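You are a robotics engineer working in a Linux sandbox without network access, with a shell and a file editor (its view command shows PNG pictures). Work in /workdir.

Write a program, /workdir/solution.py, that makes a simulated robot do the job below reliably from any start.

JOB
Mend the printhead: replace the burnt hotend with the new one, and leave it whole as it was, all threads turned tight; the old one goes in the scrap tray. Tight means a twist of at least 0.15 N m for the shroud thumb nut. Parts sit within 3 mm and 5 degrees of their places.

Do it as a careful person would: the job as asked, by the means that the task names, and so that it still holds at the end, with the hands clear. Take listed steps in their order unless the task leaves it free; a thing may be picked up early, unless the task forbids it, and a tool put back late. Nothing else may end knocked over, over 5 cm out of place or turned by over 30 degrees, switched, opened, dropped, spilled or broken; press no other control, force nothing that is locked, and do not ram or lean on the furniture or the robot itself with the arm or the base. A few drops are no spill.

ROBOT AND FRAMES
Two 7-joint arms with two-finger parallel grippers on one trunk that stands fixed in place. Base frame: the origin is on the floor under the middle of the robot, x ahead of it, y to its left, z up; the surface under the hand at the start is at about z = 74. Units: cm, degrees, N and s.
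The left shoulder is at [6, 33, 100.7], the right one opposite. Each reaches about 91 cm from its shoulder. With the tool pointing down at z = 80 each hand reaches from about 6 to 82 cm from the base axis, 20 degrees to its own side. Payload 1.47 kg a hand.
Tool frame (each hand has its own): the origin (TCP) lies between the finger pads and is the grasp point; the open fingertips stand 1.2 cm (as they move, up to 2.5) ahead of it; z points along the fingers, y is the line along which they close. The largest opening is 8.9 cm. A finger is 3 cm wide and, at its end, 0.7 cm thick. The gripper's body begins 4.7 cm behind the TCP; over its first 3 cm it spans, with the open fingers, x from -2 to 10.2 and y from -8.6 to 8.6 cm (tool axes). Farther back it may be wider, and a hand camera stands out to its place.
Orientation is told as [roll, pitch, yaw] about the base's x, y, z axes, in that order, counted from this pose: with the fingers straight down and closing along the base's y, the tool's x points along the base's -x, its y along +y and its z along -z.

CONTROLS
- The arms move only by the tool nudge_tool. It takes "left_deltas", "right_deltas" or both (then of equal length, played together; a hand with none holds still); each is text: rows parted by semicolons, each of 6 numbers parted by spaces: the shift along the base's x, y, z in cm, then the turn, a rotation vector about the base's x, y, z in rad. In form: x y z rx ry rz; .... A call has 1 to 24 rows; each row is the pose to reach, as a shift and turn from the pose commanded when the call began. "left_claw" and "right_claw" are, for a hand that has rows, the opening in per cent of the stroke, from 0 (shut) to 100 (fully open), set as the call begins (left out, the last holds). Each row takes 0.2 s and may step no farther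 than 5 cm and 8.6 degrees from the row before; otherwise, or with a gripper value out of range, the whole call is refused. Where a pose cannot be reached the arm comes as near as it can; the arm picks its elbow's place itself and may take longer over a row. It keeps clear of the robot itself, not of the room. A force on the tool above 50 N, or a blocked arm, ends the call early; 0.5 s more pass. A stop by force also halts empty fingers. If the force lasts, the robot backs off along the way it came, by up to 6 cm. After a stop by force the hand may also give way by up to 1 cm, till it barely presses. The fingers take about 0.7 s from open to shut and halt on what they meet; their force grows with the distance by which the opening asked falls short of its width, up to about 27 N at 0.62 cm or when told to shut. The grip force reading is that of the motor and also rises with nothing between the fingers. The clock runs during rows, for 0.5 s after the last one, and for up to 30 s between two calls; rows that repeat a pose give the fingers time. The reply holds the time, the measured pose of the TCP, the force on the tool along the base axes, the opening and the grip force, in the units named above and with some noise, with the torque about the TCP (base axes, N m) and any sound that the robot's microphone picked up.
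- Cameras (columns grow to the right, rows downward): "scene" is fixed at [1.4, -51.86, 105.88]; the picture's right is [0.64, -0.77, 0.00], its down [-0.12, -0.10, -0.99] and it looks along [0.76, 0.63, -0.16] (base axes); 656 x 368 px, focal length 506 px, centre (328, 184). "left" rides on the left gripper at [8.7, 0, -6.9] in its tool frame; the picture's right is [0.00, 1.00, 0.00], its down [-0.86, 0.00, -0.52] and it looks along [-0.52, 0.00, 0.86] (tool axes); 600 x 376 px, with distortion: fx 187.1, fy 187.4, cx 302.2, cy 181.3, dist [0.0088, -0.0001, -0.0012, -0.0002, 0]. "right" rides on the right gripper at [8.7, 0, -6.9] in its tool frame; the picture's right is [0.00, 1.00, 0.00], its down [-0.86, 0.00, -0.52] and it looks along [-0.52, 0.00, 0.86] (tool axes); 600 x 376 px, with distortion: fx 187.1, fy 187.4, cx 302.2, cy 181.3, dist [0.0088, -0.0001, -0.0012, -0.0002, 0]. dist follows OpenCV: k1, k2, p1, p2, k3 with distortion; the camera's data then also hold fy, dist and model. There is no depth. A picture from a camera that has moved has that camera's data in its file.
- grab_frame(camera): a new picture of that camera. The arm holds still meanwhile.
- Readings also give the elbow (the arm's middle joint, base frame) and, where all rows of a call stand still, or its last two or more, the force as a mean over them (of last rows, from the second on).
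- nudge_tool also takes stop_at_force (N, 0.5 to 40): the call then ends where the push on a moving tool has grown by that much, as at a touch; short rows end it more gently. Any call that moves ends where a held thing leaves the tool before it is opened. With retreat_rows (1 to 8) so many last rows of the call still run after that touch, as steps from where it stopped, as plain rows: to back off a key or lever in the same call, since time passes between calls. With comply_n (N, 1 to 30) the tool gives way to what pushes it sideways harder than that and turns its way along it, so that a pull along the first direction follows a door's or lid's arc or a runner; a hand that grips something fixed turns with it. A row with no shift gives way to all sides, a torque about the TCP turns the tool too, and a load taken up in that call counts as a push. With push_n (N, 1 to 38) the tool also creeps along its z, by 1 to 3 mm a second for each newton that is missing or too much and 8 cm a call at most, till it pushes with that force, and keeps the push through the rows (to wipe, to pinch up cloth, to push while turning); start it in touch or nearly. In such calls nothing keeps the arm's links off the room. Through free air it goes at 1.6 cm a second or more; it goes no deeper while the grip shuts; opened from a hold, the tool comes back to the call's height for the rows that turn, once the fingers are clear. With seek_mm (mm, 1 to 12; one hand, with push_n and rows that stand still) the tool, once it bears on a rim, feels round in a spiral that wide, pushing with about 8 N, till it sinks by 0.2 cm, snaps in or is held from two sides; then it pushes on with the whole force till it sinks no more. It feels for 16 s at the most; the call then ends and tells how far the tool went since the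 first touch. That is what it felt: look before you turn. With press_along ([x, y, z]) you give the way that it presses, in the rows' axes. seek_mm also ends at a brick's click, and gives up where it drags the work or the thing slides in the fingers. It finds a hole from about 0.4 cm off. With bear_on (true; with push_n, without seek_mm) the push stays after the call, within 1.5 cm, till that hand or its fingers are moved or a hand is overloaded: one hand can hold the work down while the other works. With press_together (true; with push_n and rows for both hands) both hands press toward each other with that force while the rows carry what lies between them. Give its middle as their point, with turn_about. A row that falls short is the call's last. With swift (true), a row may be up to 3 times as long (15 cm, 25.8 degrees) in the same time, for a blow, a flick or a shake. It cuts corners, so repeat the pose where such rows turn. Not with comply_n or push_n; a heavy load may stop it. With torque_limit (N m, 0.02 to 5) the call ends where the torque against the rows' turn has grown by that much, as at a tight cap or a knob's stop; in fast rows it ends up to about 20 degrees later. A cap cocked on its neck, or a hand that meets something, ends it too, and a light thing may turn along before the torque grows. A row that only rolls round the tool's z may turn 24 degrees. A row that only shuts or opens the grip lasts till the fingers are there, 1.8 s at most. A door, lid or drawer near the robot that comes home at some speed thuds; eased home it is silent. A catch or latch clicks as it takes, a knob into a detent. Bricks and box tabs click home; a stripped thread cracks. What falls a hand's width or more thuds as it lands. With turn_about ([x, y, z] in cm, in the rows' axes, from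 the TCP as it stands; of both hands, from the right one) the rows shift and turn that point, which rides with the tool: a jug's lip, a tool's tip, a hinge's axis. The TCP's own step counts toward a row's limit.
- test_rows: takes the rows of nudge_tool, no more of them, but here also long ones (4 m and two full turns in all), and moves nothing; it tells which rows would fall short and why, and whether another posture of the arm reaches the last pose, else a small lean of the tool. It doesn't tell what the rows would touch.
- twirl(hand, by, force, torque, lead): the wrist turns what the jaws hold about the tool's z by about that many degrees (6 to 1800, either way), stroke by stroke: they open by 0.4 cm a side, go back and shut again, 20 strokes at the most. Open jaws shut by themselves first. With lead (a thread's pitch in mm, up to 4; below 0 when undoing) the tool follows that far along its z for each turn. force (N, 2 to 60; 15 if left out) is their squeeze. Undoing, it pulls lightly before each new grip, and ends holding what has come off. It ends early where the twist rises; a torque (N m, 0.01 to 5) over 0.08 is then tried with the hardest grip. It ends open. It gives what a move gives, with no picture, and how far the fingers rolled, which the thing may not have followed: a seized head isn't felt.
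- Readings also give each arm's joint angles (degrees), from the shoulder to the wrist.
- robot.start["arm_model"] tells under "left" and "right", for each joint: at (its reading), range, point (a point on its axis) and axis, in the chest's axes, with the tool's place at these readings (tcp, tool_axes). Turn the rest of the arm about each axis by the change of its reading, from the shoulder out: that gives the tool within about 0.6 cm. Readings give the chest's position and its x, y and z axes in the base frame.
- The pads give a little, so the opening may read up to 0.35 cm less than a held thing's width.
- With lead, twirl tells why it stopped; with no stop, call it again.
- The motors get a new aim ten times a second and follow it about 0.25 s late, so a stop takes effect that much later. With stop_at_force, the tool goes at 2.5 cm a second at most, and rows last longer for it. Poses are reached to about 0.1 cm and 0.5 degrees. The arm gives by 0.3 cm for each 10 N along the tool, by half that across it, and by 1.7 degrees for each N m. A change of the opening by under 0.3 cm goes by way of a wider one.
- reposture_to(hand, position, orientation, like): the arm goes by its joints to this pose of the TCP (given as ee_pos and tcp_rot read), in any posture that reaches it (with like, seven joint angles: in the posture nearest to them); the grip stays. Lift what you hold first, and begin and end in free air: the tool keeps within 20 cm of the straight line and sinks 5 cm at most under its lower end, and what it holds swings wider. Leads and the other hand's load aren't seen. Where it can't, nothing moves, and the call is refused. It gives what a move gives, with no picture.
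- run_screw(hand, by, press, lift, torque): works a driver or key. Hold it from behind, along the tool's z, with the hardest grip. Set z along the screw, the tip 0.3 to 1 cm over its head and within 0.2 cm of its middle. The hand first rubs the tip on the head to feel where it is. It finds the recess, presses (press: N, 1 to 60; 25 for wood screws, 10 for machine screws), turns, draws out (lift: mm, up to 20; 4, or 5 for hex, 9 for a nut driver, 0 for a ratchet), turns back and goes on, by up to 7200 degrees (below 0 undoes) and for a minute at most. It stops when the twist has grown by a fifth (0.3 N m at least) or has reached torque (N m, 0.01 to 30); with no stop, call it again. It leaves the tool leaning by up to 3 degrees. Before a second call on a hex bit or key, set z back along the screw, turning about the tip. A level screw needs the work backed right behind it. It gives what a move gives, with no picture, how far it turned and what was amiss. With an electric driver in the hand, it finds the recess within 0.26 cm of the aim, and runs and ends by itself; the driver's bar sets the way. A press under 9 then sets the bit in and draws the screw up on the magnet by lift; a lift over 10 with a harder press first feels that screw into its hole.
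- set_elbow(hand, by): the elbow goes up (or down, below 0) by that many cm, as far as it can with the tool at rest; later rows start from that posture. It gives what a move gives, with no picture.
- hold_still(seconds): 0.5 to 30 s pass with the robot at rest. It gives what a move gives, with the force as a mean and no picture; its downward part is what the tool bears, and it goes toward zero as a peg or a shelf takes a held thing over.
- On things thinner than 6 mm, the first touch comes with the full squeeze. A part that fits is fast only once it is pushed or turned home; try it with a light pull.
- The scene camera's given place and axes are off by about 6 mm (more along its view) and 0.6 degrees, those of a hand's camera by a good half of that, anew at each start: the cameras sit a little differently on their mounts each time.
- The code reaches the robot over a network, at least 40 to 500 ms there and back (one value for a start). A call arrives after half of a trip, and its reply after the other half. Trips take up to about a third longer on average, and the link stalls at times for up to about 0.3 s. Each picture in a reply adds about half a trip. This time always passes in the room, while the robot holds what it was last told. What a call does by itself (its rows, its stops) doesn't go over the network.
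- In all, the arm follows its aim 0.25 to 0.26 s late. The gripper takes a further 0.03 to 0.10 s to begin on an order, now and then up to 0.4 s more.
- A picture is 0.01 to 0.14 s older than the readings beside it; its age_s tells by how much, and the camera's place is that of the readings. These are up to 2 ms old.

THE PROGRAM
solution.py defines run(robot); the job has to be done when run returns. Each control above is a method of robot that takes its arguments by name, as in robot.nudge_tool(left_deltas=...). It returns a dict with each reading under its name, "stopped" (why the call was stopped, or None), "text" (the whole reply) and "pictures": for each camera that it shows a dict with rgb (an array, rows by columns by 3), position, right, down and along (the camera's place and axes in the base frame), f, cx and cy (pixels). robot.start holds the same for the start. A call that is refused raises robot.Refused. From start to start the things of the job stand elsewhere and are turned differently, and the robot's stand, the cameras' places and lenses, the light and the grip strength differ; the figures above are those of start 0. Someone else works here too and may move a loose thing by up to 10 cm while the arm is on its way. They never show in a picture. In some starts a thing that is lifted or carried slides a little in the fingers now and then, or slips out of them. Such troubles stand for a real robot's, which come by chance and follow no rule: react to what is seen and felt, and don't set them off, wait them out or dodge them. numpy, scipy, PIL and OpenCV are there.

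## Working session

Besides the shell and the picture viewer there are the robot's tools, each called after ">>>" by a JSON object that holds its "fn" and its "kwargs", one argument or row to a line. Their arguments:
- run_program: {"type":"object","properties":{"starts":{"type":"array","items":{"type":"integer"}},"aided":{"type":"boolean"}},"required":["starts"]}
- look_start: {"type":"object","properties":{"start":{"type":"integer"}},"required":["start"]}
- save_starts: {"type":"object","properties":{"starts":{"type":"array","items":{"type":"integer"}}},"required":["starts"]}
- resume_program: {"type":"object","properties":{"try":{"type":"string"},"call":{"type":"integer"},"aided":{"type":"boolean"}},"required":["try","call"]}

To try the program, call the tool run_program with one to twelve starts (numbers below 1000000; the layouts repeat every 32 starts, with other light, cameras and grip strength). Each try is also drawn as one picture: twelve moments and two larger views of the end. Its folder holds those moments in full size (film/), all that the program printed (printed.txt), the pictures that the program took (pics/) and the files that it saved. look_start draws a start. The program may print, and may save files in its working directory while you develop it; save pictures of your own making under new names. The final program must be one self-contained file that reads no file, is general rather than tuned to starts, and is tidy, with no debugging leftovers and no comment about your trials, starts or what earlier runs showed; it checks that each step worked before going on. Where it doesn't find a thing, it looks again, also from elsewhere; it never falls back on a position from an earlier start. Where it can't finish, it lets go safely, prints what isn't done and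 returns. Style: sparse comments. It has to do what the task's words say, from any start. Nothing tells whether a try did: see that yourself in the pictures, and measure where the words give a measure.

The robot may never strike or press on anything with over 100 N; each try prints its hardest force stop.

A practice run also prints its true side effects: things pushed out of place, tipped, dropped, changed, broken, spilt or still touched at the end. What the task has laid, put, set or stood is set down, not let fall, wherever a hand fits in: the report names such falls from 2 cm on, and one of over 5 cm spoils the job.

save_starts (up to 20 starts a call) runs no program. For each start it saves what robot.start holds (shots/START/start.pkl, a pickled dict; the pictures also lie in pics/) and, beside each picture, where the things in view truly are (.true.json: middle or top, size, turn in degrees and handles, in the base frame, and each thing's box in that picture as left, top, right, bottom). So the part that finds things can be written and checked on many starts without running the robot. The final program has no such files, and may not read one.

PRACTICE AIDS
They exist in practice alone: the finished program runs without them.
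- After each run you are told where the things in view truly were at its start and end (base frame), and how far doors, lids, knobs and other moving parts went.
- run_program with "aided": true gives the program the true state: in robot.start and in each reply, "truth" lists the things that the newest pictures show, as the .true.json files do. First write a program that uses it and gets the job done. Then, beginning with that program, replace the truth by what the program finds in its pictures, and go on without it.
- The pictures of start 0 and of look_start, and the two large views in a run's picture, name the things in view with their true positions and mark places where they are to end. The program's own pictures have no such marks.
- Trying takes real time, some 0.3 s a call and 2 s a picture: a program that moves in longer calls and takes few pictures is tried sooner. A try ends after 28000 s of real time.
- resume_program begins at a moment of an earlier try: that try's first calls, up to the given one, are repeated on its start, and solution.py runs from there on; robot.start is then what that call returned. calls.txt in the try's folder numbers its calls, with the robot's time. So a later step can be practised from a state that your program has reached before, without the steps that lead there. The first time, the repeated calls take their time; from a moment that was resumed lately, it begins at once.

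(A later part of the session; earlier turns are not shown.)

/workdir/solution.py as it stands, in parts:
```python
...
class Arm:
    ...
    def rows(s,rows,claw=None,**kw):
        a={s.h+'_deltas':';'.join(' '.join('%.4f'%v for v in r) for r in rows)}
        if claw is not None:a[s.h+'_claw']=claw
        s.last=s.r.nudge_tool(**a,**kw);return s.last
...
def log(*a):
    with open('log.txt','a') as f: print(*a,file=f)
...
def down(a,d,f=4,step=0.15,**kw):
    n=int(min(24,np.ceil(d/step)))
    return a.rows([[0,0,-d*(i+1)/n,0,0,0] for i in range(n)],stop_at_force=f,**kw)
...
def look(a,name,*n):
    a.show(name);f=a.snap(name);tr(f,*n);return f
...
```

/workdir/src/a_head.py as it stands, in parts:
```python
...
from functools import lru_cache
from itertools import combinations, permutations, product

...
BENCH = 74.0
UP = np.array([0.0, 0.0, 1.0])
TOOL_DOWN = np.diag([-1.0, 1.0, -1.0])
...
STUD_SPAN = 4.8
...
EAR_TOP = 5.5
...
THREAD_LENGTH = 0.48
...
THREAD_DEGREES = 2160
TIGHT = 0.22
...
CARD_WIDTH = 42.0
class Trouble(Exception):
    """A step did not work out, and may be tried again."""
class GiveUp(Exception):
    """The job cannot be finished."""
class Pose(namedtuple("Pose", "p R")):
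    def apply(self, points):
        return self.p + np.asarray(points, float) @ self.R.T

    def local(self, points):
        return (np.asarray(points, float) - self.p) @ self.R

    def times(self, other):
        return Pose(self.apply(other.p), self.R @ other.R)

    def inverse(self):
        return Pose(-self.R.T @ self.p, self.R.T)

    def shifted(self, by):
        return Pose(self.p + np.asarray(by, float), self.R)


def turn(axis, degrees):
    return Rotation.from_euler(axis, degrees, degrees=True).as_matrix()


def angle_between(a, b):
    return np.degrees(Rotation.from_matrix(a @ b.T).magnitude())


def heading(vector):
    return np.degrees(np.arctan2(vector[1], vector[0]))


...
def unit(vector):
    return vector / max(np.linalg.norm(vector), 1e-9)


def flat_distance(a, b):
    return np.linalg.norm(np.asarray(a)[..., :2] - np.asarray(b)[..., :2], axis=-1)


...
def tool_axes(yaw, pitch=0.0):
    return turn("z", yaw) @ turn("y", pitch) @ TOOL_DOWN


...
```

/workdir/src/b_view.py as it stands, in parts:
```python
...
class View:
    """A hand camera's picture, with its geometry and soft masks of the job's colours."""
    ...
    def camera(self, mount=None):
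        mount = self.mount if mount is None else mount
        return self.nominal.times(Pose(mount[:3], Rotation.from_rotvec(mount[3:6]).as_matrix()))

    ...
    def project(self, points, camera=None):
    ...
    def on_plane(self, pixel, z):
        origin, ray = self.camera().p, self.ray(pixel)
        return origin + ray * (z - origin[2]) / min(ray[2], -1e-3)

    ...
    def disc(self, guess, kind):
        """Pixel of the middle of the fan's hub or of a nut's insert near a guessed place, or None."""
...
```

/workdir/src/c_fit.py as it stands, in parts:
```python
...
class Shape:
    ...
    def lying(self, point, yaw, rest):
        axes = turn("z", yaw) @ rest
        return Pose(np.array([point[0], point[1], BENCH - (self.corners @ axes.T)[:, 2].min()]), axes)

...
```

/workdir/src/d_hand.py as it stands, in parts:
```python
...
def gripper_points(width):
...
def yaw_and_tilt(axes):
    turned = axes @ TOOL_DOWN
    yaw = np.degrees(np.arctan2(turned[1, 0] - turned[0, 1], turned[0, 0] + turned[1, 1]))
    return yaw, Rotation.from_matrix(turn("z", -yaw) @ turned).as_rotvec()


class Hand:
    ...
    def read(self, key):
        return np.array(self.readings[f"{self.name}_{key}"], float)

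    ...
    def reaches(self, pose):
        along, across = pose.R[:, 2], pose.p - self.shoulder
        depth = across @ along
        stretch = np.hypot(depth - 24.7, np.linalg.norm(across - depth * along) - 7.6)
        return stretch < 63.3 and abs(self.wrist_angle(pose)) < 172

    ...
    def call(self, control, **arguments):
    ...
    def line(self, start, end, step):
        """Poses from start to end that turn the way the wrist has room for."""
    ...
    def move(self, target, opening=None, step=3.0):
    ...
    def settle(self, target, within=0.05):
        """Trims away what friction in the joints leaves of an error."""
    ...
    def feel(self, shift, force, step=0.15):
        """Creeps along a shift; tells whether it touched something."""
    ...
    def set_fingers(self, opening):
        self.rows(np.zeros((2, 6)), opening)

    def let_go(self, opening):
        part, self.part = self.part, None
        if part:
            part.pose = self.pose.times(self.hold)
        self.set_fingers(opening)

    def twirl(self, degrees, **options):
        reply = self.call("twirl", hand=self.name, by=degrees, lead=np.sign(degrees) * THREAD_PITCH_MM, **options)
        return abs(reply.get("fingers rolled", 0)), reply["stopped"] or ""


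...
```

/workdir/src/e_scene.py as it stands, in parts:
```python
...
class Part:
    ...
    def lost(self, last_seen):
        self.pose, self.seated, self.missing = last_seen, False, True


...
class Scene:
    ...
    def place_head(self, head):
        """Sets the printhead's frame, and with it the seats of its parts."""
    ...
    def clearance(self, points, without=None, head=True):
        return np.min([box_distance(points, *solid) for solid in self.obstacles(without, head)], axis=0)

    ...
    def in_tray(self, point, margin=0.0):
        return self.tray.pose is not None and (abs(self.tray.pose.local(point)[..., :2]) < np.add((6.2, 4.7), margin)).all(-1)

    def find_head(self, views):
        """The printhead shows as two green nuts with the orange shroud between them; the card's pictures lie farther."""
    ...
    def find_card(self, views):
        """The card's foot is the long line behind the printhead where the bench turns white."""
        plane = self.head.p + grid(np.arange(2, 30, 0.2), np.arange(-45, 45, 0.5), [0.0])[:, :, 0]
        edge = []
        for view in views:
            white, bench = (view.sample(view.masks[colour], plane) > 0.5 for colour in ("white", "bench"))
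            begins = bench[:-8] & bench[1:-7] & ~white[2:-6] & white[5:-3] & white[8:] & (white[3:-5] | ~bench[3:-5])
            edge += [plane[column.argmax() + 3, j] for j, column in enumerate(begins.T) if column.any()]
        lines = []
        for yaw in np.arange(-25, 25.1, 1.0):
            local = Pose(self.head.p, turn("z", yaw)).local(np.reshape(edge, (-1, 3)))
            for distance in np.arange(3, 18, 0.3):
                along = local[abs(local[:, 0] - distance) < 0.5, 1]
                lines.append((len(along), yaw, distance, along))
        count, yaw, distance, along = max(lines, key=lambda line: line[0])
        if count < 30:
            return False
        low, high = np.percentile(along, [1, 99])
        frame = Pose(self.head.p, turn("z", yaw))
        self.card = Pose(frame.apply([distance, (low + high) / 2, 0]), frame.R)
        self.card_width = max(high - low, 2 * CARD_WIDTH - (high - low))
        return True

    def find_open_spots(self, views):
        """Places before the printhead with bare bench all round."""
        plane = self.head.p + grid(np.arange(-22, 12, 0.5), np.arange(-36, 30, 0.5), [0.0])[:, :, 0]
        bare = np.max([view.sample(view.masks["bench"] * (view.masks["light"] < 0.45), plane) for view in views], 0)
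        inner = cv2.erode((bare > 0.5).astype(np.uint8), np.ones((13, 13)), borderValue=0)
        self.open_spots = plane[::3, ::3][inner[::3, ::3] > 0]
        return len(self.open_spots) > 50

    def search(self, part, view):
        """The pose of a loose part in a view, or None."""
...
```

View /workdir/v/a.png

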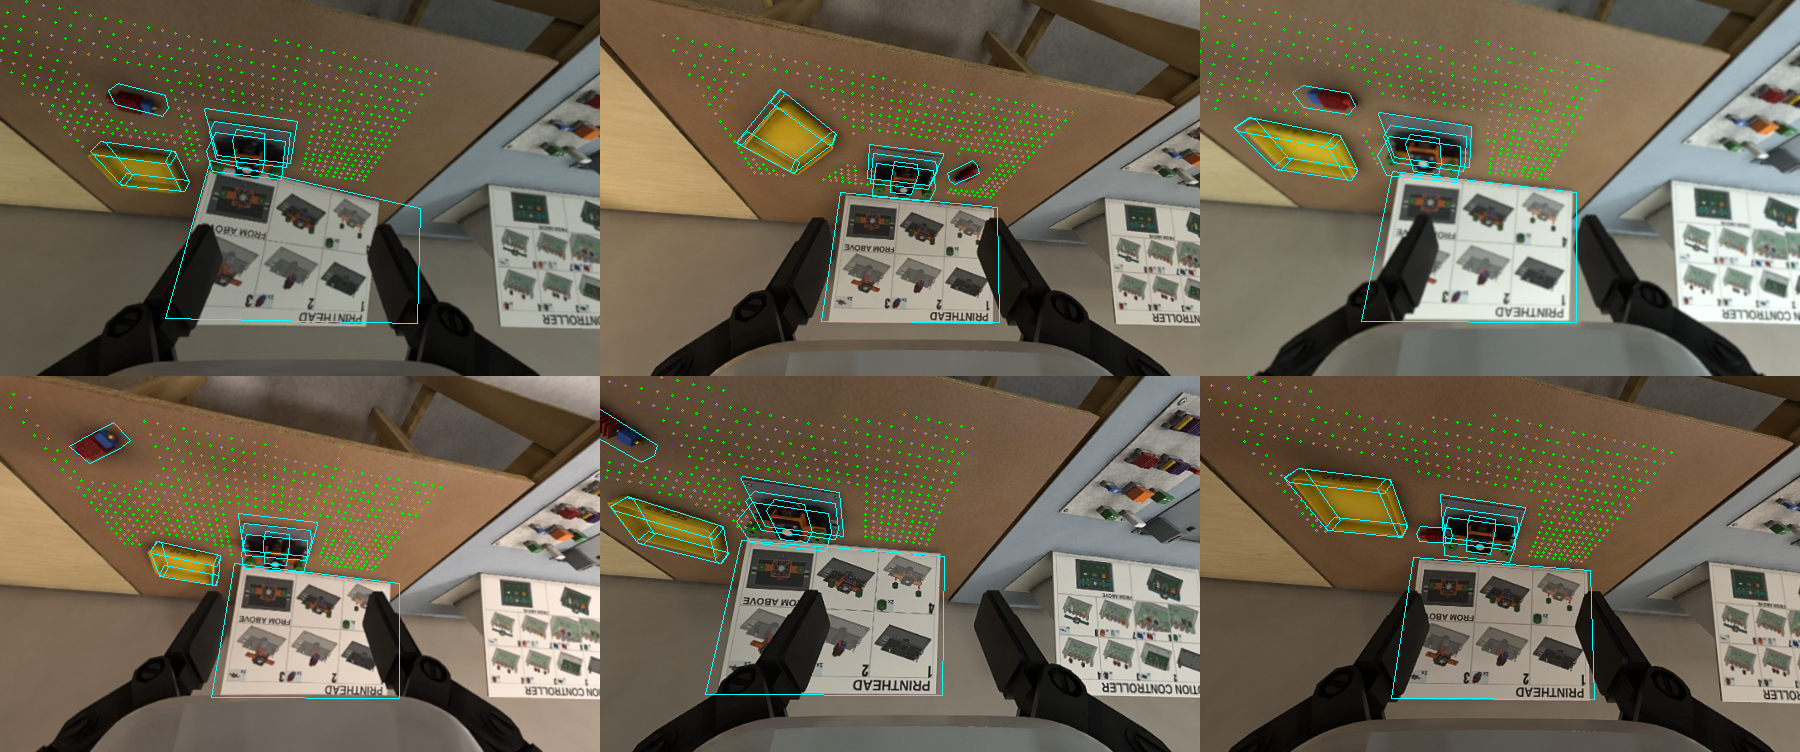

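```bash
cd /workdir && python3 - <<'EOF'
s=open('/workdir/src/e_scene.py').read()
s=s.replace('''        low, high = np.percentile(along, [1, 99])
''','''        along = max((along[(along >= end) & (along < end + CARD_WIDTH + 1)] for end in along), key=len)
        low, high = along.min(), along.max()
''')
open('/workdir/src/e_scene.py','w').write(s)
EOF
cat > src/f_job.py <<'EOF'


# ---------------------------------------------------------------- handling

HOVER = 4.5
LOOKOUTS = [(52, 16, 99, 10, -20), (56, 22, 96, 20, -25), (48, 13, 102, 10, -30)]


class Handling:
    """Finding, picking up, carrying and setting down."""

    def __init__(self, robot):
        readings = dict(robot.start)
        self.hands = [Hand(robot, name, readings) for name in ("left", "right")]
        self.main = self.hands[0]
        self.scene = Scene()

    def lookout(self, hand, number):
        x, y, z, yaw, pitch = LOOKOUTS[number]
        return Pose(np.array([x, y * hand.side, z], float), tool_axes(yaw * hand.side, pitch))

    def fits(self, hand, tool, part, head=True):
        """Whether the hand can be at this pose with its fingers open round the part."""
        if not hand.reaches(tool):
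            return False
        points = tool.apply(gripper_points(part.opening))
        return points[:, 2].min() > BENCH + 0.25 and self.scene.clearance(points, part, head).min() > 0.4

    def travel(self, hand, target, opening=None):
        """Goes to a pose by the lowest way that is clear."""
        for other in self.hands:
            if other is not hand and np.linalg.norm(other.pose.p - other.home.p) > 3 and target is not hand.home:
                self.travel(other, other.home)
        start = hand.pose
        if flat_distance(start.p, target.p) > 0.8 or angle_between(start.R, target.R) > 6:
            points = gripper_points(round(max(hand.width, opening or 0), 1))
            if hand.part:
                points = np.vstack([points, hand.hold.apply(hand.part.points)])
            for height in np.arange(min(start.p[2], target.p[2]), BENCH + 27, 0.5):
                a, b = (pose.shifted(UP * max(0, height - pose.p[2])) for pose in (start, target))
                swept = np.vstack([pose.apply(points) for pose in [a] + hand.line(a, b, 2.0)])
                if swept[:, 2].min() > BENCH + 1 and self.scene.clearance(swept, hand.part).min() > 0.9:
                    break
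            if a.p[2] > start.p[2] + 0.1:
                hand.move(a, step=2.0)
            hand.move(b, opening)
            if b.p[2] < target.p[2] + 0.1:
                return
        hand.move(target, opening, step=1.5)

    def find(self, part):
        """Looks for a loose part: from where the hands are, then from farther off."""
        hands = sorted(self.hands, key=lambda hand: hand is not self.main)
        for number, hand in product(range(len(LOOKOUTS)), hands):
            self.travel(hand, self.lookout(hand, number), None if hand.part else 8.85)
            pose = self.scene.search(part, hand.look())
            if pose is not None:
                part.pose, part.missing = pose, False
                return
        raise GiveUp(f"the {part.name} is nowhere to be seen")

    def check_place(self, hand, part):
        """Looks at a loose part from near by; tells whether it is where it was thought to be."""
        view, before = hand.look(), part.pose
        pose, score = fit(part.shape, [view], before, (0.7, 0.7, 0, 0, 0, 10))
        if score < 0.5:
            pose = self.scene.search(part, view)
        if pose is None:
            part.lost(before)
            raise Trouble(f"the {part.name} is not where it was")
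        part.pose = pose
        return flat_distance(pose.p, before.p) < 1.2 and angle_between(pose.R, before.R) < 12

    def spots(self, part):
        """Poses in which a part may be put by, the handiest first."""
        scene, spots = self.scene, self.scene.open_spots
        spots = spots[scene.clearance(spots + UP, part) > 3.9]
        spots = spots[[not scene.in_tray(spot, 1) and scene.card.local(spot)[0] < -8 for spot in spots]]
        yaw = yaw_and_tilt(part.pose.R @ TOOL_DOWN)[0]
        choices = product(spots, range(-165, 181, 15))
        for spot, swing in sorted(choices, key=lambda c: flat_distance(c[0], part.pose.p) + abs(c[1]) / 12):
            pose = part.shape.lying(spot, yaw + swing, np.eye(3))
            if scene.clearance(pose.apply(part.shape.corners), part).min() > 2.9:
                yield pose

    def plan(self, part, goals, to_seat):
        """Hand, grip and where to take the part: to a goal, or else to a spot from which it can get there."""
        ways = [(hand, grip) for hand in sorted(self.hands, key=lambda hand: hand is not self.main)
                for grip in part.grips]
        ways.sort(key=lambda way: -round(-way[1].R[2, 2], 2))
        picks = [(hand, grip) for hand, grip in ways if self.fits(hand, part.pose.times(grip), part, not part.seated)]
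        if part.seated:
            picks = [(hand, grip) for hand, grip in picks if hand is self.main and grip.R[2, 2] < -0.99]
        if to_seat:
            ways = [(hand, grip) for hand, grip in ways if hand is self.main and grip.R[2, 2] < -0.99]
        lies_clear = self.scene.clearance(part.pose.apply(part.shape.corners), part).min() > 0.6
        ends = []
        for hand, grip in ways:
            goal = next((goal for goal in goals if self.fits(hand, goal.times(grip), part, not to_seat)), None)
            if goal is None:
                continue
            ends.append((hand, grip))
            if any(hand is h and grip is g for h, g in picks) and (lies_clear or not to_seat):
                return hand, grip, goal, True
        for spot in self.spots(part) if picks and ends else ():
            if any(self.fits(hand, spot.times(grip), part) for hand, grip in ends[:6]):
                for hand, grip in picks[:6]:
                    if self.fits(hand, spot.times(grip), part):
                        return hand, grip, spot, False
        raise Trouble(f"there is no way to move the {part.name}")

    def fetch(self, part, goals, to_seat=False):
        """Gets a part into a hand that can take it to one of the goals; returns both."""
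        for _ in range(6):
            hand, grip, goal, final = self.plan(part, goals, to_seat)
            self.travel(hand, part.pose.times(grip).shifted(UP * HOVER), part.opening + 1)
            if not part.seated and not self.check_place(hand, part):
                continue
            self.reach_round(hand, part, grip)
            self.take(hand, part, grip)
            if final:
                return hand, goal
            self.set_down(hand, goal)
        raise Trouble(f"the {part.name} could not be fetched")

    def reach_round(self, hand, part, grip):
        tool = part.pose.times(grip)
        hand.move(tool.shifted(UP * 3), part.opening, step=1.0)
        hand.settle(tool.shifted(UP * 3), 0.2)
        if hand.feel(tool.p - hand.pose.p, 5, step=0.35):
            hand.move(tool.shifted(UP * HOVER), step=1.0)
            raise Trouble(f"the fingers met something at the {part.name}")
        hand.settle(tool, 0.06 if part.seated else 0.15)

    def take(self, hand, part, grip):
        hand.set_fingers(0)
        if abs(hand.width - part.width) > 0.4:
            hand.set_fingers(part.opening)
            hand.move(hand.pose.shifted(UP * HOVER), step=1.5)
            raise Trouble(f"the fingers did not get hold of the {part.name}")
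        place = hand.pose.local(part.pose.p)
        hand.part, hand.hold = part, Pose(place * [1, 0, 1], grip.R.T)
        if hand is self.main and part is not self.scene.burnt:
            hand.hold = self.seen_hold(hand)
        self.lift(hand)

    def lift(self, hand):
        """Draws the held part up out of its seat, or out from beside the printhead."""
        part, scene = hand.part, self.scene
        shifts = [UP * 1.8] if part.seated else []
        if not part.seated and scene.clearance(part.pose.apply(part.shape.corners), part).min() < 0.6:
            away = scene.head.local(part.pose.p)
            away = unit(scene.head.R @ ((away - np.clip(away, (-2.6, -6.6, 0), (3.7, 6.6, 0))) * [1, 1, 0]))
            shifts = [UP * 0.4, away * 1.2, UP * 1.8]
        for shift in shifts:
            if hand.feel(shift, 12, step=0.2) and shift[2] > 1:
                hand.let_go(part.opening)
                raise Trouble(f"the {part.name} does not come free")
        part.seated = False

    def seen_hold(self, hand):
        """The held part's pose in the tool's frame, if it has not moved along the fingers."""
        part, tool, view = hand.part, hand.pose, hand.look()
        pose, score = fit(part.shape, [view], tool.times(hand.hold), (0.5, 0, 0, 0, 0, 0), tool.R)
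        if score < 0.35:
            raise Trouble(f"the {part.name} does not lie right in the fingers")
        if part.mark:
            kind, height = part.mark
            mark = pose.apply([0, 0, height])
            pixel = view.disc(mark, kind)
            if pixel is None:
                raise Trouble(f"the {part.name} does not lie right in the fingers")
            pose = pose.shifted(view.on_plane(pixel, mark[2]) - mark)
        return tool.inverse().times(pose)

    def set_down(self, hand, goal):
        part = hand.part
        tool = goal.times(hand.hold.inverse())
        self.travel(hand, tool.shifted(UP * 2.6))
        touched = hand.feel(tool.p + UP * 0.6 - hand.pose.p, 3, step=0.35) or hand.feel(-UP * 1.8, 2.5)
        if touched and hand.pose.p[2] > tool.p[2] + 1.2:
            hand.move(hand.pose.shifted(UP * 3), step=1.0)
            raise Trouble(f"something is in the way of the {part.name}")
        hand.let_go(part.width + 1.2)
        part.pose = Pose(np.r_[part.pose.p[:2], goal.p[2]], goal.R)
        hand.move(hand.pose.shifted(UP * HOVER), step=1.2)

    def put_by(self, hand):
        part, grip = hand.part, hand.hold.inverse()
        part.pose = hand.pose.times(hand.hold)
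        spot = next((spot for spot in self.spots(part) if self.fits(hand, spot.times(grip), part)), None)
        if spot is None:
            raise GiveUp(f"there is no room for the {part.name}")
        self.set_down(hand, spot)
        self.check_place(hand, part)

    def regroup(self):
        """Puts by what is held, and finds what has gone astray."""
        for hand in self.hands:
            if hand.part:
                self.put_by(hand)
        for part in self.scene.parts + [self.scene.tray]:
            if part.missing:
                self.find(part)


# ---------------------------------------------------------------- the job

class Job(Handling):
    def survey(self):
        scene, views = self.scene, {hand: [] for hand in self.hands}
        for number in range(len(LOOKOUTS)):
            for hand in sorted(self.hands, key=lambda hand: hand.side * hand.pose.p[1]):
                hand.move(self.lookout(hand, number), 8.85, step=4.0)
            for hand in self.hands:
                views[hand].append(hand.look())
            every = sum(views.values(), [])
            if scene.find_head(every) and scene.find_card(every) and scene.find_open_spots(every):
                break
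        else:
            raise GiveUp("the printhead was not found")
        self.main = self.hands[0 if scene.head.p[1] > -2 else 1]
        for part in (scene.tray, scene.new):
            poses = [pose for pose in (scene.search(part, view) for view in every) if pose is not None]
            part.pose, part.missing = (poses[0], False) if poses else (None, True)
        self.calibrate()
        scene.find_card(views[self.main])

    def calibrate(self):
        """Finds the printhead and the main camera's true place together, from looks all round."""
        hand, scene, sights = self.main, self.scene, []

        def marks(values):
            head = Pose(values[6:9], turn("z", values[9]))
            return head, head.apply([(0, STUD_SPAN, EAR_TOP + 1.7), (0, -STUD_SPAN, EAR_TOP + 1.7),
                                     (0, 0, EAR_TOP + 0.94 + values[10])])

        def misfit(values):
            places = marks(values)[1]
            errors = [(view.project(places[i], view.camera(values[:6])) - pixel) / 0.3 for view, i, pixel in sights]
            return np.concatenate(errors + [values[:3] / 0.5, values[3:6] / 0.012, [(values[8] - BENCH) / 0.02],
                                            (values[6:10] - start[6:10]) / 5, values[10:] / 0.04])

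        values = start = np.r_[hand.mount, scene.head.p, heading(scene.head.R[:, 0]), 0]
        for back, up, yaw in [(2, 17, 25), (0, 11.5, 25), (0, 11.5, 80), (0, 11.5, 130), (0, 11.5, 190), (0, 11.5, 255)]:
            tool = Pose(scene.head.apply([-back, 0, up]), tool_axes(yaw * hand.side))
            while scene.clearance(tool.apply(gripper_points(8.85))).min() < 1.5:
                tool = tool.shifted([-1, 0, 0.5])
            self.travel(hand, tool, 8.85)
            view = hand.look()
            nuts = [fit(NUT, [view], nut.seat, (1, 1, 0, 0, 0, 0), blurs=(5, 2.5, 0.8))[0] for nut in scene.nuts]
            guesses = [nut.apply([0, 0, 0.85]) for nut in nuts]
            guesses.append(np.mean(guesses, 0) - UP * 0.76)
            for i, guess in enumerate(guesses):
                pixel = view.disc(guess, "hub" if i == 2 else "insert")
                if pixel is not None:
                    sights.append((view, i, pixel))
            result = least_squares(misfit, values, loss="soft_l1", x_scale="jac")
            values = result.x
            hand.mount[:] = values[:6]
            scene.place_head(marks(values)[0])
        if len(sights) < 10 or np.median(abs(result.fun[:2 * len(sights)])) > 2:
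            raise Trouble("the looks at the printhead do not agree")

    def stud_grip(self, nut):
        """The grip that closes across the printhead's front, clear of the fan."""
        return nut.grips[0 if self.main.side > 0 else 1]

    def take_off_nut(self, nut):
        hand, grip = self.main, self.stud_grip(nut)
        if not nut.seated:
            return
        self.travel(hand, nut.pose.times(grip).shifted(UP * 3), nut.opening)
        self.reach_round(hand, nut, grip)
        turned = 0
        while turned < 2 * THREAD_DEGREES:
            rolled, stopped = hand.twirl(-1800, force=40)
            turned += max(rolled, 200)
            if "come off" in stopped:
                break
        else:
            hand.move(hand.pose.shifted(UP * HOVER), nut.opening, step=1.0)
            raise Trouble("a thumb nut does not come off")
        hand.part, hand.hold = nut, grip.inverse()
        hand.set_fingers(0)
        self.lift(hand)
        self.put_by(hand)

    def take_off_shroud(self):
        shroud = self.scene.shroud
        if shroud.seated:
            hand, _ = self.fetch(shroud, list(islice(self.spots(shroud), 20)))
            self.put_by(hand)

    def tray_places(self):
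        scene, part = self.scene, self.scene.burnt
        offsets = sorted(product((0, -1.3, 1.3, -2.6, 2.6), (0, -1.1, 1.1, -2.1, 2.1)), key=lambda o: np.hypot(*o))
        places = [part.shape.lying(scene.tray.pose.apply([x, y, 0]), yaw, np.eye(3)).shifted(UP * 0.4)
                  for x, y in offsets for yaw in range(0, 360, 15)]
        return [place for place in places if scene.in_tray(place.apply(part.shape.corners), -0.9).all()]

    def scrap_old_hotend(self):
        scene, part = self.scene, self.scene.burnt
        hand, goal = self.fetch(part, self.tray_places())
        grip = hand.hold.inverse()
        for _ in range(4):
            self.travel(hand, goal.times(grip).shifted(UP * 3.5))
            same = self.check_place(hand, scene.tray)
            goal = next((place for place in self.tray_places() if self.fits(hand, place.times(grip), part)), None)
            if goal is None:
                raise Trouble("the scrap tray is out of this hand's reach")
            if same:
                break
        self.set_down(hand, goal)
        self.check_place(hand, part)
        if not scene.in_tray(part.pose.p, -0.8):
            raise Trouble("the burnt hotend is not in the tray")

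    def bring_over_seat(self, part, above, slack):
        """Fetches a part and holds it at an offset from its seat; returns the tool's pose with the part home."""
        if part.shape is NUT:
            goals = [Pose(part.seat.p, part.seat.R @ turn("z", yaw)) for yaw in (0, 180)]
        else:
            goals = [part.seat]
        hand, goal = self.fetch(part, goals, to_seat=True)
        if part.shape is NUT:
            goal = Pose(goal.p, goal.R @ self.stud_grip(part).R @ hand.hold.R)
        self.travel(hand, goal.times(hand.hold.inverse()).shifted(above))
        before, hand.hold = hand.hold, self.seen_hold(hand)
        if np.linalg.norm(hand.hold.p - before.p) > slack:
            raise Trouble(f"the {part.name} has slid in the fingers")
        tool = goal.times(hand.hold.inverse())
        hand.settle(tool.shifted(above), 0.04)
        return tool

    def sink_onto_studs(self, tool):
        hand = self.main
        hand.feel(UP * (tool.p[2] - hand.pose.p[2] - 0.5), 3, step=0.1)
        if hand.pose.p[2] > tool.p[2] + 0.25:
            hand.rows(np.zeros((5, 6)), push_n=6, seek_mm=3)
        if hand.pose.p[2] > tool.p[2] + 0.25:
            hand.feel(UP * 2, 12, step=0.2)
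            raise Trouble(f"the {hand.part.name} does not go onto its stud")

    def leave_in_seat(self, part):
        hand = self.main
        hand.let_go(part.opening)
        part.pose, part.seated = part.seat, True
        hand.move(hand.pose.shifted(UP * 3), step=1.0)
        view = hand.look()
        pose, score = fit(part.shape, [view], part.seat, (0.3, 0.3, 0, 0, 0, 3))
        if score < 0.5 or np.linalg.norm(pose.p - part.seat.p) > 0.3 or angle_between(pose.R, part.seat.R) > 4:
            raise Trouble(f"the {part.name} does not sit right")

    def fit_new_hotend(self):
        hand, part, inward = self.main, self.scene.new, self.scene.head.R[:, 0]
        tool = self.bring_over_seat(part, UP * 1.9 - inward * 0.3, 0.25)
        # Low enough for the fins to meet the fork, yet with the collar above it; then the neck drops in.
        placed = not hand.feel(UP * (tool.p[2] + 1.08 - hand.pose.p[2]), 3, step=0.1)
        placed = placed and hand.feel(inward * 0.8, 2.5, step=0.04)
        for force in (6, 14) if placed else ():
            hand.feel(UP * (tool.p[2] - hand.pose.p[2] - 0.4), force, step=0.1)
            if hand.pose.p[2] < tool.p[2] + 0.15:
                return self.leave_in_seat(part)
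        hand.feel(UP * 2, 15, step=0.2)
        raise Trouble("the new hotend does not go into its cradle")

    def fit_shroud(self):
        self.sink_onto_studs(self.bring_over_seat(self.scene.shroud, UP * 1.7, 0.12))
        self.leave_in_seat(self.scene.shroud)

    def nut_gap(self, nut):
        """How far a nut on its stud stands above its seat, or None if it is not seen there."""
        view = self.main.look()
        pose, score = fit(NUT, [view], nut.seat.shifted(UP * 0.2), (0, 0, 0.5, 0, 0, 0))
        pixel = view.disc(pose.apply([0, 0, 0.85]), "insert") if score > 0.35 else None
        if pixel is None:
            return None
        gaps = np.arange(-0.5, 1.5, 0.01)
        errors = np.linalg.norm(view.project(nut.seat.p + np.outer(gaps + 0.85, UP)) - pixel, axis=1)
        return gaps[errors.argmin()] if errors.min() < 4 else None

    def fit_nut(self, nut):
        hand, grip = self.main, self.stud_grip(nut)
        if nut.seated:
            self.travel(hand, nut.pose.times(grip).shifted(UP * 3), nut.opening)
            self.reach_round(hand, nut, grip)
        else:
            tool = self.bring_over_seat(nut, UP * (THREAD_LENGTH + 1), 0.12)
            self.sink_onto_studs(tool.shifted(UP * THREAD_LENGTH))
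            hand.part, nut.seated = None, True
        turned, tight = 0, False
        while not tight and turned < THREAD_DEGREES + 600:
            rolled, stopped = hand.twirl(int(np.clip(THREAD_DEGREES + 200 - turned, 200, 1800)), force=20, torque=TIGHT)
            turned += max(rolled, 50)
            tight = "rose to the torque" in stopped
        for torque in (0.19, 0.17):
            tight = tight or "rose to the torque" in hand.twirl(120, force=40, torque=torque)[1]
        hand.move(hand.pose.shifted(UP * 1.5), step=0.7)
        self.travel(hand, nut.seat.times(grip).shifted(UP * 3), nut.opening + 1)
        gap = self.nut_gap(nut)
        if gap is None:
            nut.lost(nut.seat)
            raise Trouble("a thumb nut is not on its stud")
        nut.pose = nut.seat.shifted(UP * gap)
        if gap > 0.2 or not tight:
            raise Trouble("a thumb nut is not tight yet")

    def attempt(self, step, *arguments):
        for _ in range(6):
            try:
                if self.scene.card is not None:
                    self.regroup()
                return step(*arguments)
            except Trouble as trouble:
                print(f"Trying again: {trouble}.")
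        raise GiveUp("the step failed six times")

    def stand_back(self):
        for hand in self.hands:
            try:
                if hand.part:
                    self.put_by(hand)
                if self.scene.card is not None:
                    self.travel(hand, hand.home)
            except (Trouble, GiveUp) as trouble:
                print(f"While standing back: {trouble}.")


def run(robot):
    job = Job(robot)
    first, second = job.scene.nuts
    steps = [("find the printhead", job.survey),
             ("take off the first thumb nut", job.take_off_nut, first),
             ("take off the second thumb nut", job.take_off_nut, second),
             ("take off the fan shroud", job.take_off_shroud),
             ("put the burnt hotend in the scrap tray", job.scrap_old_hotend),
             ("fit the new hotend", job.fit_new_hotend),
             ("fit the fan shroud", job.fit_shroud),
             ("fit and tighten the first thumb nut", job.fit_nut, first),
             ("fit and tighten the second thumb nut", job.fit_nut, second)]
    try:
        while steps:
            job.attempt(*steps[0][1:])
            steps.pop(0)
        print("The printhead is mended.")
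    except (GiveUp, robot.Refused) as reason:
        print(f"Stopped: {reason}. Not done: {'; '.join(step[0] for step in steps)}.")
    job.stand_back()
EOF
sed -i 's/from itertools import combinations, permutations, product/from itertools import combinations, islice, permutations, product/' src/a_head.py
cat > hooks.py <<'EOF'


# ======== development hooks (never in the final program)
import pickle as _pk, time as _tm, traceback as _tb, functools as _ft
_N=[0];_JOB=[None];_LOGF=[None]
def _log(*a):
    with open('log.txt','a') as f: print(*a,file=f)
_print=print
def print(*a):
    _print('[%d]'%_N[0],*a);_log('PRINT',*a)
def _r(a,n=2): return np.round(np.asarray(a,float),n).tolist()
def _ps(P): 
    y,t=yaw_and_tilt(P.R if P.R[2,2]<0 else P.R@TOOL_DOWN);return '%s y%.1f t%s'%(_r(P.p),y,_r(np.degrees(t[:2]),1))
_call=Hand.call
def _call2(self,control,**k):
    _N[0]+=1
    try: return _call(self,control,**k)
    finally:
        r=self.readings;ex={a:b for a,b in k.items() if not a.endswith('deltas') and a!='hand'}
        n=len(k.get(self.name+'_deltas','').split(';'))
        _log('%4d %6.1f %s %s'%(_N[0],r['time'],self.name[0],control[:5]),n,_ps(self.pose),'w',self.width,'F',_r(r.get(self.name+'_ft_force'),1),'J7',self.read('joint angles')[6],{a.replace('stop_at_','').replace(self.name+'_',''):round(float(b),2) for a,b in ex.items()} or '',r.get('fingers rolled','') if control=='twirl' else '',(r['stopped'] or '')[-150:][:100])
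Hand.call=_call2
def _look(self):
    _N[0]+=1
    f=self.robot.grab_frame(camera=self.name);p=f['pictures'][self.name]
    _pk.dump(dict(pic=p,mount=self.mount.copy(),width=self.width,truth=f.get('truth'),tool=tuple(self.pose),hold=self.part and tuple(self.hold)),open('v%04d.pkl'%_N[0],'wb'))
    _log('%4d look'%_N[0],self.name)
    for t in f.get('truth') or []:
        if 'centre' in t and np.linalg.norm(np.array(t['centre'])-self.pose.p)<9.5 and self.pose.p[2]<90:
            _log('        truth',t['name'],t['centre'],t['yaw'],t.get('tilt'),t.get('foot_top_z'),'in tool',_r(self.pose.local(t['centre'])))
    return View(p,self.mount,self.width)
Hand.look=_look
_fit=fit
def fit(shape,views,start,spread,*a,**k):
    P,s=_fit(shape,views,start,spread,*a,**k);_log('        fit',shape.colours[0],_ps(P),'moved',_r(P.p-start.p),'score %.2f'%s);return P,s
def _wrap(cls,name,fmt=None):
    f=getattr(cls,name)
    @_ft.wraps(f)
    def g(self,*a,**k):
        t=_tm.process_time();r=f(self,*a,**k);_log('     ==',name,'cpu %.1f'%(_tm.process_time()-t),fmt(self,a,r) if fmt else '');return r
    setattr(cls,name,g)
_wrap(Handling,'plan',lambda s,a,r:(a[0].name,r[0].name,'grip',_ps(r[1]),'to',_ps(r[2]),r[3]))
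_wrap(Handling,'seen_hold',lambda s,a,r:_r(r.p))
_wrap(Job,'nut_gap',lambda s,a,r:r)
_wrap(Job,'calibrate',lambda s,a,r:(_ps(s.scene.head),_r(s.main.mount,3)))
_wrap(Job,'survey',lambda s,a,r:(_ps(s.scene.card),s.scene.card_width,[p.pose and _ps(p.pose) for p in (s.scene.tray,s.scene.new)]))
def _state(job):
    sc=job.scene;tp=lambda P:None if P is None else tuple(P);al=sc.parts+[sc.tray]
    return dict(head=tp(sc.head),card=tp(sc.card),cw=sc.card_width,spots=sc.open_spots,main=job.hands.index(job.main),
        parts=[(tp(p.pose),p.seated,p.missing) for p in al],hands=[(h.mount.copy(),h.part and al.index(h.part),tp(h.hold)) for h in job.hands])
def _restore(job,d):
    sc=job.scene;tp=lambda P:None if P is None else Pose(*P);al=sc.parts+[sc.tray]
    sc.place_head(tp(d['head']));sc.card=tp(d['card']);sc.card_width=d['cw'];sc.open_spots=d['spots'];job.main=job.hands[d['main']]
    for p,(a,b,c) in zip(al,d['parts']):p.pose,p.seated,p.missing=tp(a),b,c
    for h,(m,i,H) in zip(job.hands,d['hands']):h.mount[:]=m;h.part=None if i is None else al[i];h.hold=tp(H)
_attempt=Job.attempt;_STEP=[0]
def _attempt2(self,step,*a):
    _STEP[0]+=1
    if RESUME:
        if _STEP[0]<RESUME['step']: return
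        if _STEP[0]==RESUME['step']:
            _restore(self,RESUME['state']);_N[0]=RESUME['n']-1;self.main.call('hold_still',seconds=0.5)
    if _STEP[0]>STOP_AFTER or _STEP[0] in SKIP: return
    _log('STEP',_STEP[0],step.__name__,'after call',_N[0],'real %.0f'%(_tm.time()-_T0))
    _pk.dump(dict(step=_STEP[0],n=_N[0],state=_state(self)),open('step%d.pkl'%_STEP[0],'wb'))
    return _attempt(self,step,*a)
Job.attempt=_attempt2
_T0=_tm.time()
_run=run
def run(robot):
    if 'truth' in robot.start:_pk.dump(robot.start['truth'],open('truth.pkl','wb'))
    try:_run(robot)
    except Exception: _log(_tb.format_exc());raise
    _log('END real %.0f'%(_tm.time()-_T0))
EOF
cat > build.py <<'EOF'
"""build.py final | dev [stop=N] [skip=a,b] [resume=runs/X/stepN.pkl]"""
import sys,glob,pickle,base64
s=''.join(open(f).read() for f in sorted(glob.glob('src/*.py')))
if sys.argv[1]!='final':
    o=dict(a.split('=') for a in sys.argv[2:])
    s+=open('hooks.py').read()+'STOP_AFTER=%s\nSKIP=[%s]\n'%(o.get('stop',99),o.get('skip',''))
    if 'resume' in o:
        b=open(o['resume'],'rb').read();print('resume at call',pickle.loads(b)['n'])
        s+='import base64\nRESUME=_pk.loads(base64.b64decode(%r))\n'%base64.b64encode(b)
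    else:s+='RESUME=None\n'
    if 'extra' in o:s+=open(o['extra']).read()
open('solution.py','w').write(s);compile(s,'solution.py','exec');print(len(s.splitlines()),'lines')
EOF
python3 build.py dev
```

```text
1169 lines
```

>>> {"fn": "run_program", "kwargs": {
  "starts": [0,10],
  "aided": true
}}

```text
start 0: the program crashed; ended at 0 s after 0 calls; force stops 0; side effects: none; picture: runs/015_start0/film.png
truly, at the start (base frame, cm): new hotend middle [68.1, 21.1, 75.1], turned 43.0 degrees; fan shroud middle [66.5, 5.5, 79.1], turned -90.0 degrees; shroud thumb nut middle [66.5, 10.3, 80.4], turned -90.0 degrees; shroud thumb nut middle [66.5, 0.7, 80.4], turned -90.0 degrees; burnt hotend middle [66.2, 5.5, 78.0], turned -90.0 degrees; scrap top [75.1, -16.0, 74.4], turned -101.0 degrees; stepper driver module middle [48.4, 55.0, 75.9], turned 90.0 degrees; stepper driver module middle [44.2, 55.0, 75.9], turned -90.0 degrees; scrap tray middle [75.1, -16.0, 75.4], turned -101.0 degrees
truly, at the end (base frame, cm): new hotend middle [68.1, 21.1, 75.1], turned 43.0 degrees; fan shroud middle [66.5, 5.5, 79.1], turned -90.0 degrees; shroud thumb nut middle [66.5, 10.3, 80.4], turned -90.0 degrees; shroud thumb nut middle [66.5, 0.7, 80.4], turned -90.0 degrees; burnt hotend middle [66.2, 5.5, 78.0], turned -90.0 degrees; scrap top [75.1, -16.0, 74.4], turned -101.0 degrees; stepper driver module middle [48.4, 55.0, 75.9], turned 90.0 degrees; stepper driver module middle [44.2, 55.0, 75.9], turned -90.0 degrees; scrap tray middle [75.1, -16.0, 75.4], turned -101.0 degrees
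Traceback (most recent call last):
  File "solution.py", line 1164, in run
    try:_run(robot)
        ~~~~^^^^^^^
  File "solution.py", line 1087, in run
    job.attempt(*steps[0][1:])
    ~~~~~~~~~~~^^^^^^^^^^^^^^^
  File "solution.py", line 1156, in _attempt2
    _log('STEP',_STEP[0],step.__name__,'after call',_N[0],'real %.0f'%(_tm.time()-_T0))
    ~~~~^^^^^^^^^^^^^^^^^^^^^^^^^^^^^^^^^^^^^^^^^^^^^^^^^^^^^^^^^^^^^^^^^^^^^^^^^^^^^^^
  File "solution.py", line 1099, in _log
    with open('log.txt','a') as f: print(*a,file=f)
                                   ~~~~~^^^^^^^^^^^
TypeError: print() got an unexpected keyword argument 'file'

During handling of the above exception, another exception occurred:

Traceback (most recent call last):
  File "solution.py", line 1165, in run
    except Exception: _log(_tb.format_exc());raise
                      ~~~~^^^^^^^^^^^^^^^^^^
  File "solution.py", line 1099, in _log
    with open('log.txt','a') as f: print(*a,file=f)
                                   ~~~~~^^^^^^^^^^^
TypeError: print() got an unexpected keyword argument 'file'

start 10: the program crashed; ended at 0 s after 0 calls; force stops 0; side effects: none; picture: runs/015_start10/film.png
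truly, at the start (base frame, cm): new hotend middle [70.7, 34.6, 75.1], turned 62.0 degrees; fan shroud middle [71.5, 20.5, 79.1], turned -90.0 degrees; shroud thumb nut middle [71.5, 25.3, 80.4], turned -90.0 degrees; shroud thumb nut middle [71.5, 15.7, 80.4], turned -90.0 degrees; burnt hotend middle [71.2, 20.5, 78.0], turned -90.0 degrees; scrap top [67.3, -0.9, 74.4], turned -43.0 degrees; scrap tray middle [67.3, -0.9, 75.4], turned -43.0 degrees
truly, at the end (base frame, cm): new hotend middle [70.7, 34.6, 75.1], turned 62.0 degrees; fan shroud middle [71.5, 20.5, 79.1], turned -90.0 degrees; shroud thumb nut middle [71.5, 25.3, 80.4], turned -90.0 degrees; shroud thumb nut middle [71.5, 15.7, 80.4], turned -90.0 degrees; burnt hotend middle [71.2, 20.5, 78.0], turned -90.0 degrees; scrap top [67.3, -0.9, 74.4], turned -43.0 degrees; scrap tray middle [67.3, -0.9, 75.4], turned -43.0 degrees
Traceback (most recent call last):
  File "solution.py", line 1164, in run
    try:_run(robot)
        ~~~~^^^^^^^
  File "solution.py", line 1087, in run
    job.attempt(*steps[0][1:])
    ~~~~~~~~~~~^^^^^^^^^^^^^^^
  File "solution.py", line 1156, in _attempt2
    _log('STEP',_STEP[0],step.__name__,'after call',_N[0],'real %.0f'%(_tm.time()-_T0))
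    ~~~~^^^^^^^^^^^^^^^^^^^^^^^^^^^^^^^^^^^^^^^^^^^^^^^^^^^^^^^^^^^^^^^^^^^^^^^^^^^^^^^
  File "solution.py", line 1099, in _log
    with open('log.txt','a') as f: print(*a,file=f)
                                   ~~~~~^^^^^^^^^^^
TypeError: print() got an unexpected keyword argument 'file'

During handling of the above exception, another exception occurred:

Traceback (most recent call last):
  File "solution.py", line 1165, in run
    except Exception: _log(_tb.format_exc());raise
                      ~~~~^^^^^^^^^^^^^^^^^^
  File "solution.py", line 1099, in _log
    with open('log.txt','a') as f: print(*a,file=f)
                                   ~~~~~^^^^^^^^^^^
TypeError: print() got an unexpected keyword argument 'file'
```

```bash
cd /workdir && sed -i "s/as f: print(\*a,file=f)/as f: f.write(' '.join(map(str,a))+'\\\\n')/" hooks.py && grep -n "def _log" -A1 hooks.py && python3 build.py dev && wc -l src/*.py
```

```text
6:def _log(*a):
7-    with open('log.txt','a') as f: f.write(' '.join(map(str,a))+'\n')
1169 lines
   94 src/a_head.py
  143 src/b_view.py
  117 src/c_fit.py
  133 src/d_hand.py
  156 src/e_scene.py
  449 src/f_job.py
 1092 total
```

>>> {"fn": "run_program", "kwargs": {
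  "starts": [0,10],
  "aided": true
}}

```text
start 0: the program ran to its end; ended at 690 s after 233 calls; force stops 0; side effects: none; picture: runs/016_start0/film.png
truly, at the start (base frame, cm): new hotend middle [68.1, 21.1, 75.1], turned 43.0 degrees; fan shroud middle [66.5, 5.5, 79.1], turned -90.0 degrees; shroud thumb nut middle [66.5, 10.3, 80.4], turned -90.0 degrees; shroud thumb nut middle [66.5, 0.7, 80.4], turned -90.0 degrees; burnt hotend middle [66.2, 5.5, 78.0], turned -90.0 degrees; scrap top [75.1, -16.0, 74.4], turned -101.0 degrees; stepper driver module middle [48.4, 55.0, 75.9], turned 90.0 degrees; stepper driver module middle [44.2, 55.0, 75.9], turned -90.0 degrees; scrap tray middle [75.1, -16.0, 75.4], turned -101.0 degrees
truly, at the end (base frame, cm): new hotend middle [66.2, 5.6, 78.0], turned -90.0 degrees; fan shroud middle [56.3, 5.4, 75.4], turned -90.0 degrees; shroud thumb nut middle [63.7, 17.3, 74.9], turned -33.0 degrees; shroud thumb nut middle [63.8, -6.6, 74.9], turned -46.0 degrees; burnt hotend middle [74.5, -16.2, 75.5], turned 45.0 degrees; scrap top [75.1, -16.0, 74.4], turned -101.0 degrees
[133] Trying again: the fan shroud does not lie right in the fingers.
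[151] Trying again: the fan shroud does not lie right in the fingers.
[169] Trying again: the fan shroud does not lie right in the fingers.
[187] Trying again: the fan shroud does not lie right in the fingers.
[205] Trying again: the fan shroud does not lie right in the fingers.
[223] Trying again: the fan shroud does not lie right in the fingers.
[223] Stopped: the step failed six times. Not done: fit the fan shroud; fit and tighten the first thumb nut; fit and tighten the second thumb nut.

start 10: the program ran to its end; ended at 501 s after 87 calls; force stops 0; side effects: none; picture: runs/016_start10/film.png
truly, at the start (base frame, cm): new hotend middle [70.7, 34.6, 75.1], turned 62.0 degrees; fan shroud middle [71.5, 20.5, 79.1], turned -90.0 degrees; shroud thumb nut middle [71.5, 25.3, 80.4], turned -90.0 degrees; shroud thumb nut middle [71.5, 15.7, 80.4], turned -90.0 degrees; burnt hotend middle [71.2, 20.5, 78.0], turned -90.0 degrees; scrap top [67.3, -0.9, 74.4], turned -43.0 degrees; scrap tray middle [67.3, -0.9, 75.4], turned -43.0 degrees
truly, at the end (base frame, cm): new hotend middle [70.7, 34.6, 75.1], turned 62.0 degrees; fan shroud middle [56.9, 23.8, 75.4], turned -90.0 degrees; shroud thumb nut middle [62.8, 29.9, 74.9], turned -12.0 degrees; shroud thumb nut middle [61.4, 16.3, 74.9], turned -32.0 degrees; burnt hotend middle [67.1, -0.9, 75.5], turned -90.0 degrees; scrap top [67.3, -0.9, 74.4], turned -43.0 degrees
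[85] Trying again: the burnt hotend is not in the tray.
[85] Trying again: there is no way to move the burnt hotend.
[85] Trying again: there is no way to move the burnt hotend.
[85] Trying again: there is no way to move the burnt hotend.
[85] Trying again: there is no way to move the burnt hotend.
[85] Trying again: there is no way to move the burnt hotend.
[85] Stopped: the step failed six times. Not done: put the burnt hotend in the scrap tray; fit the new hotend; fit the fan shroud; fit and tighten the first thumb nut; fit and tighten the second thumb nut.
```

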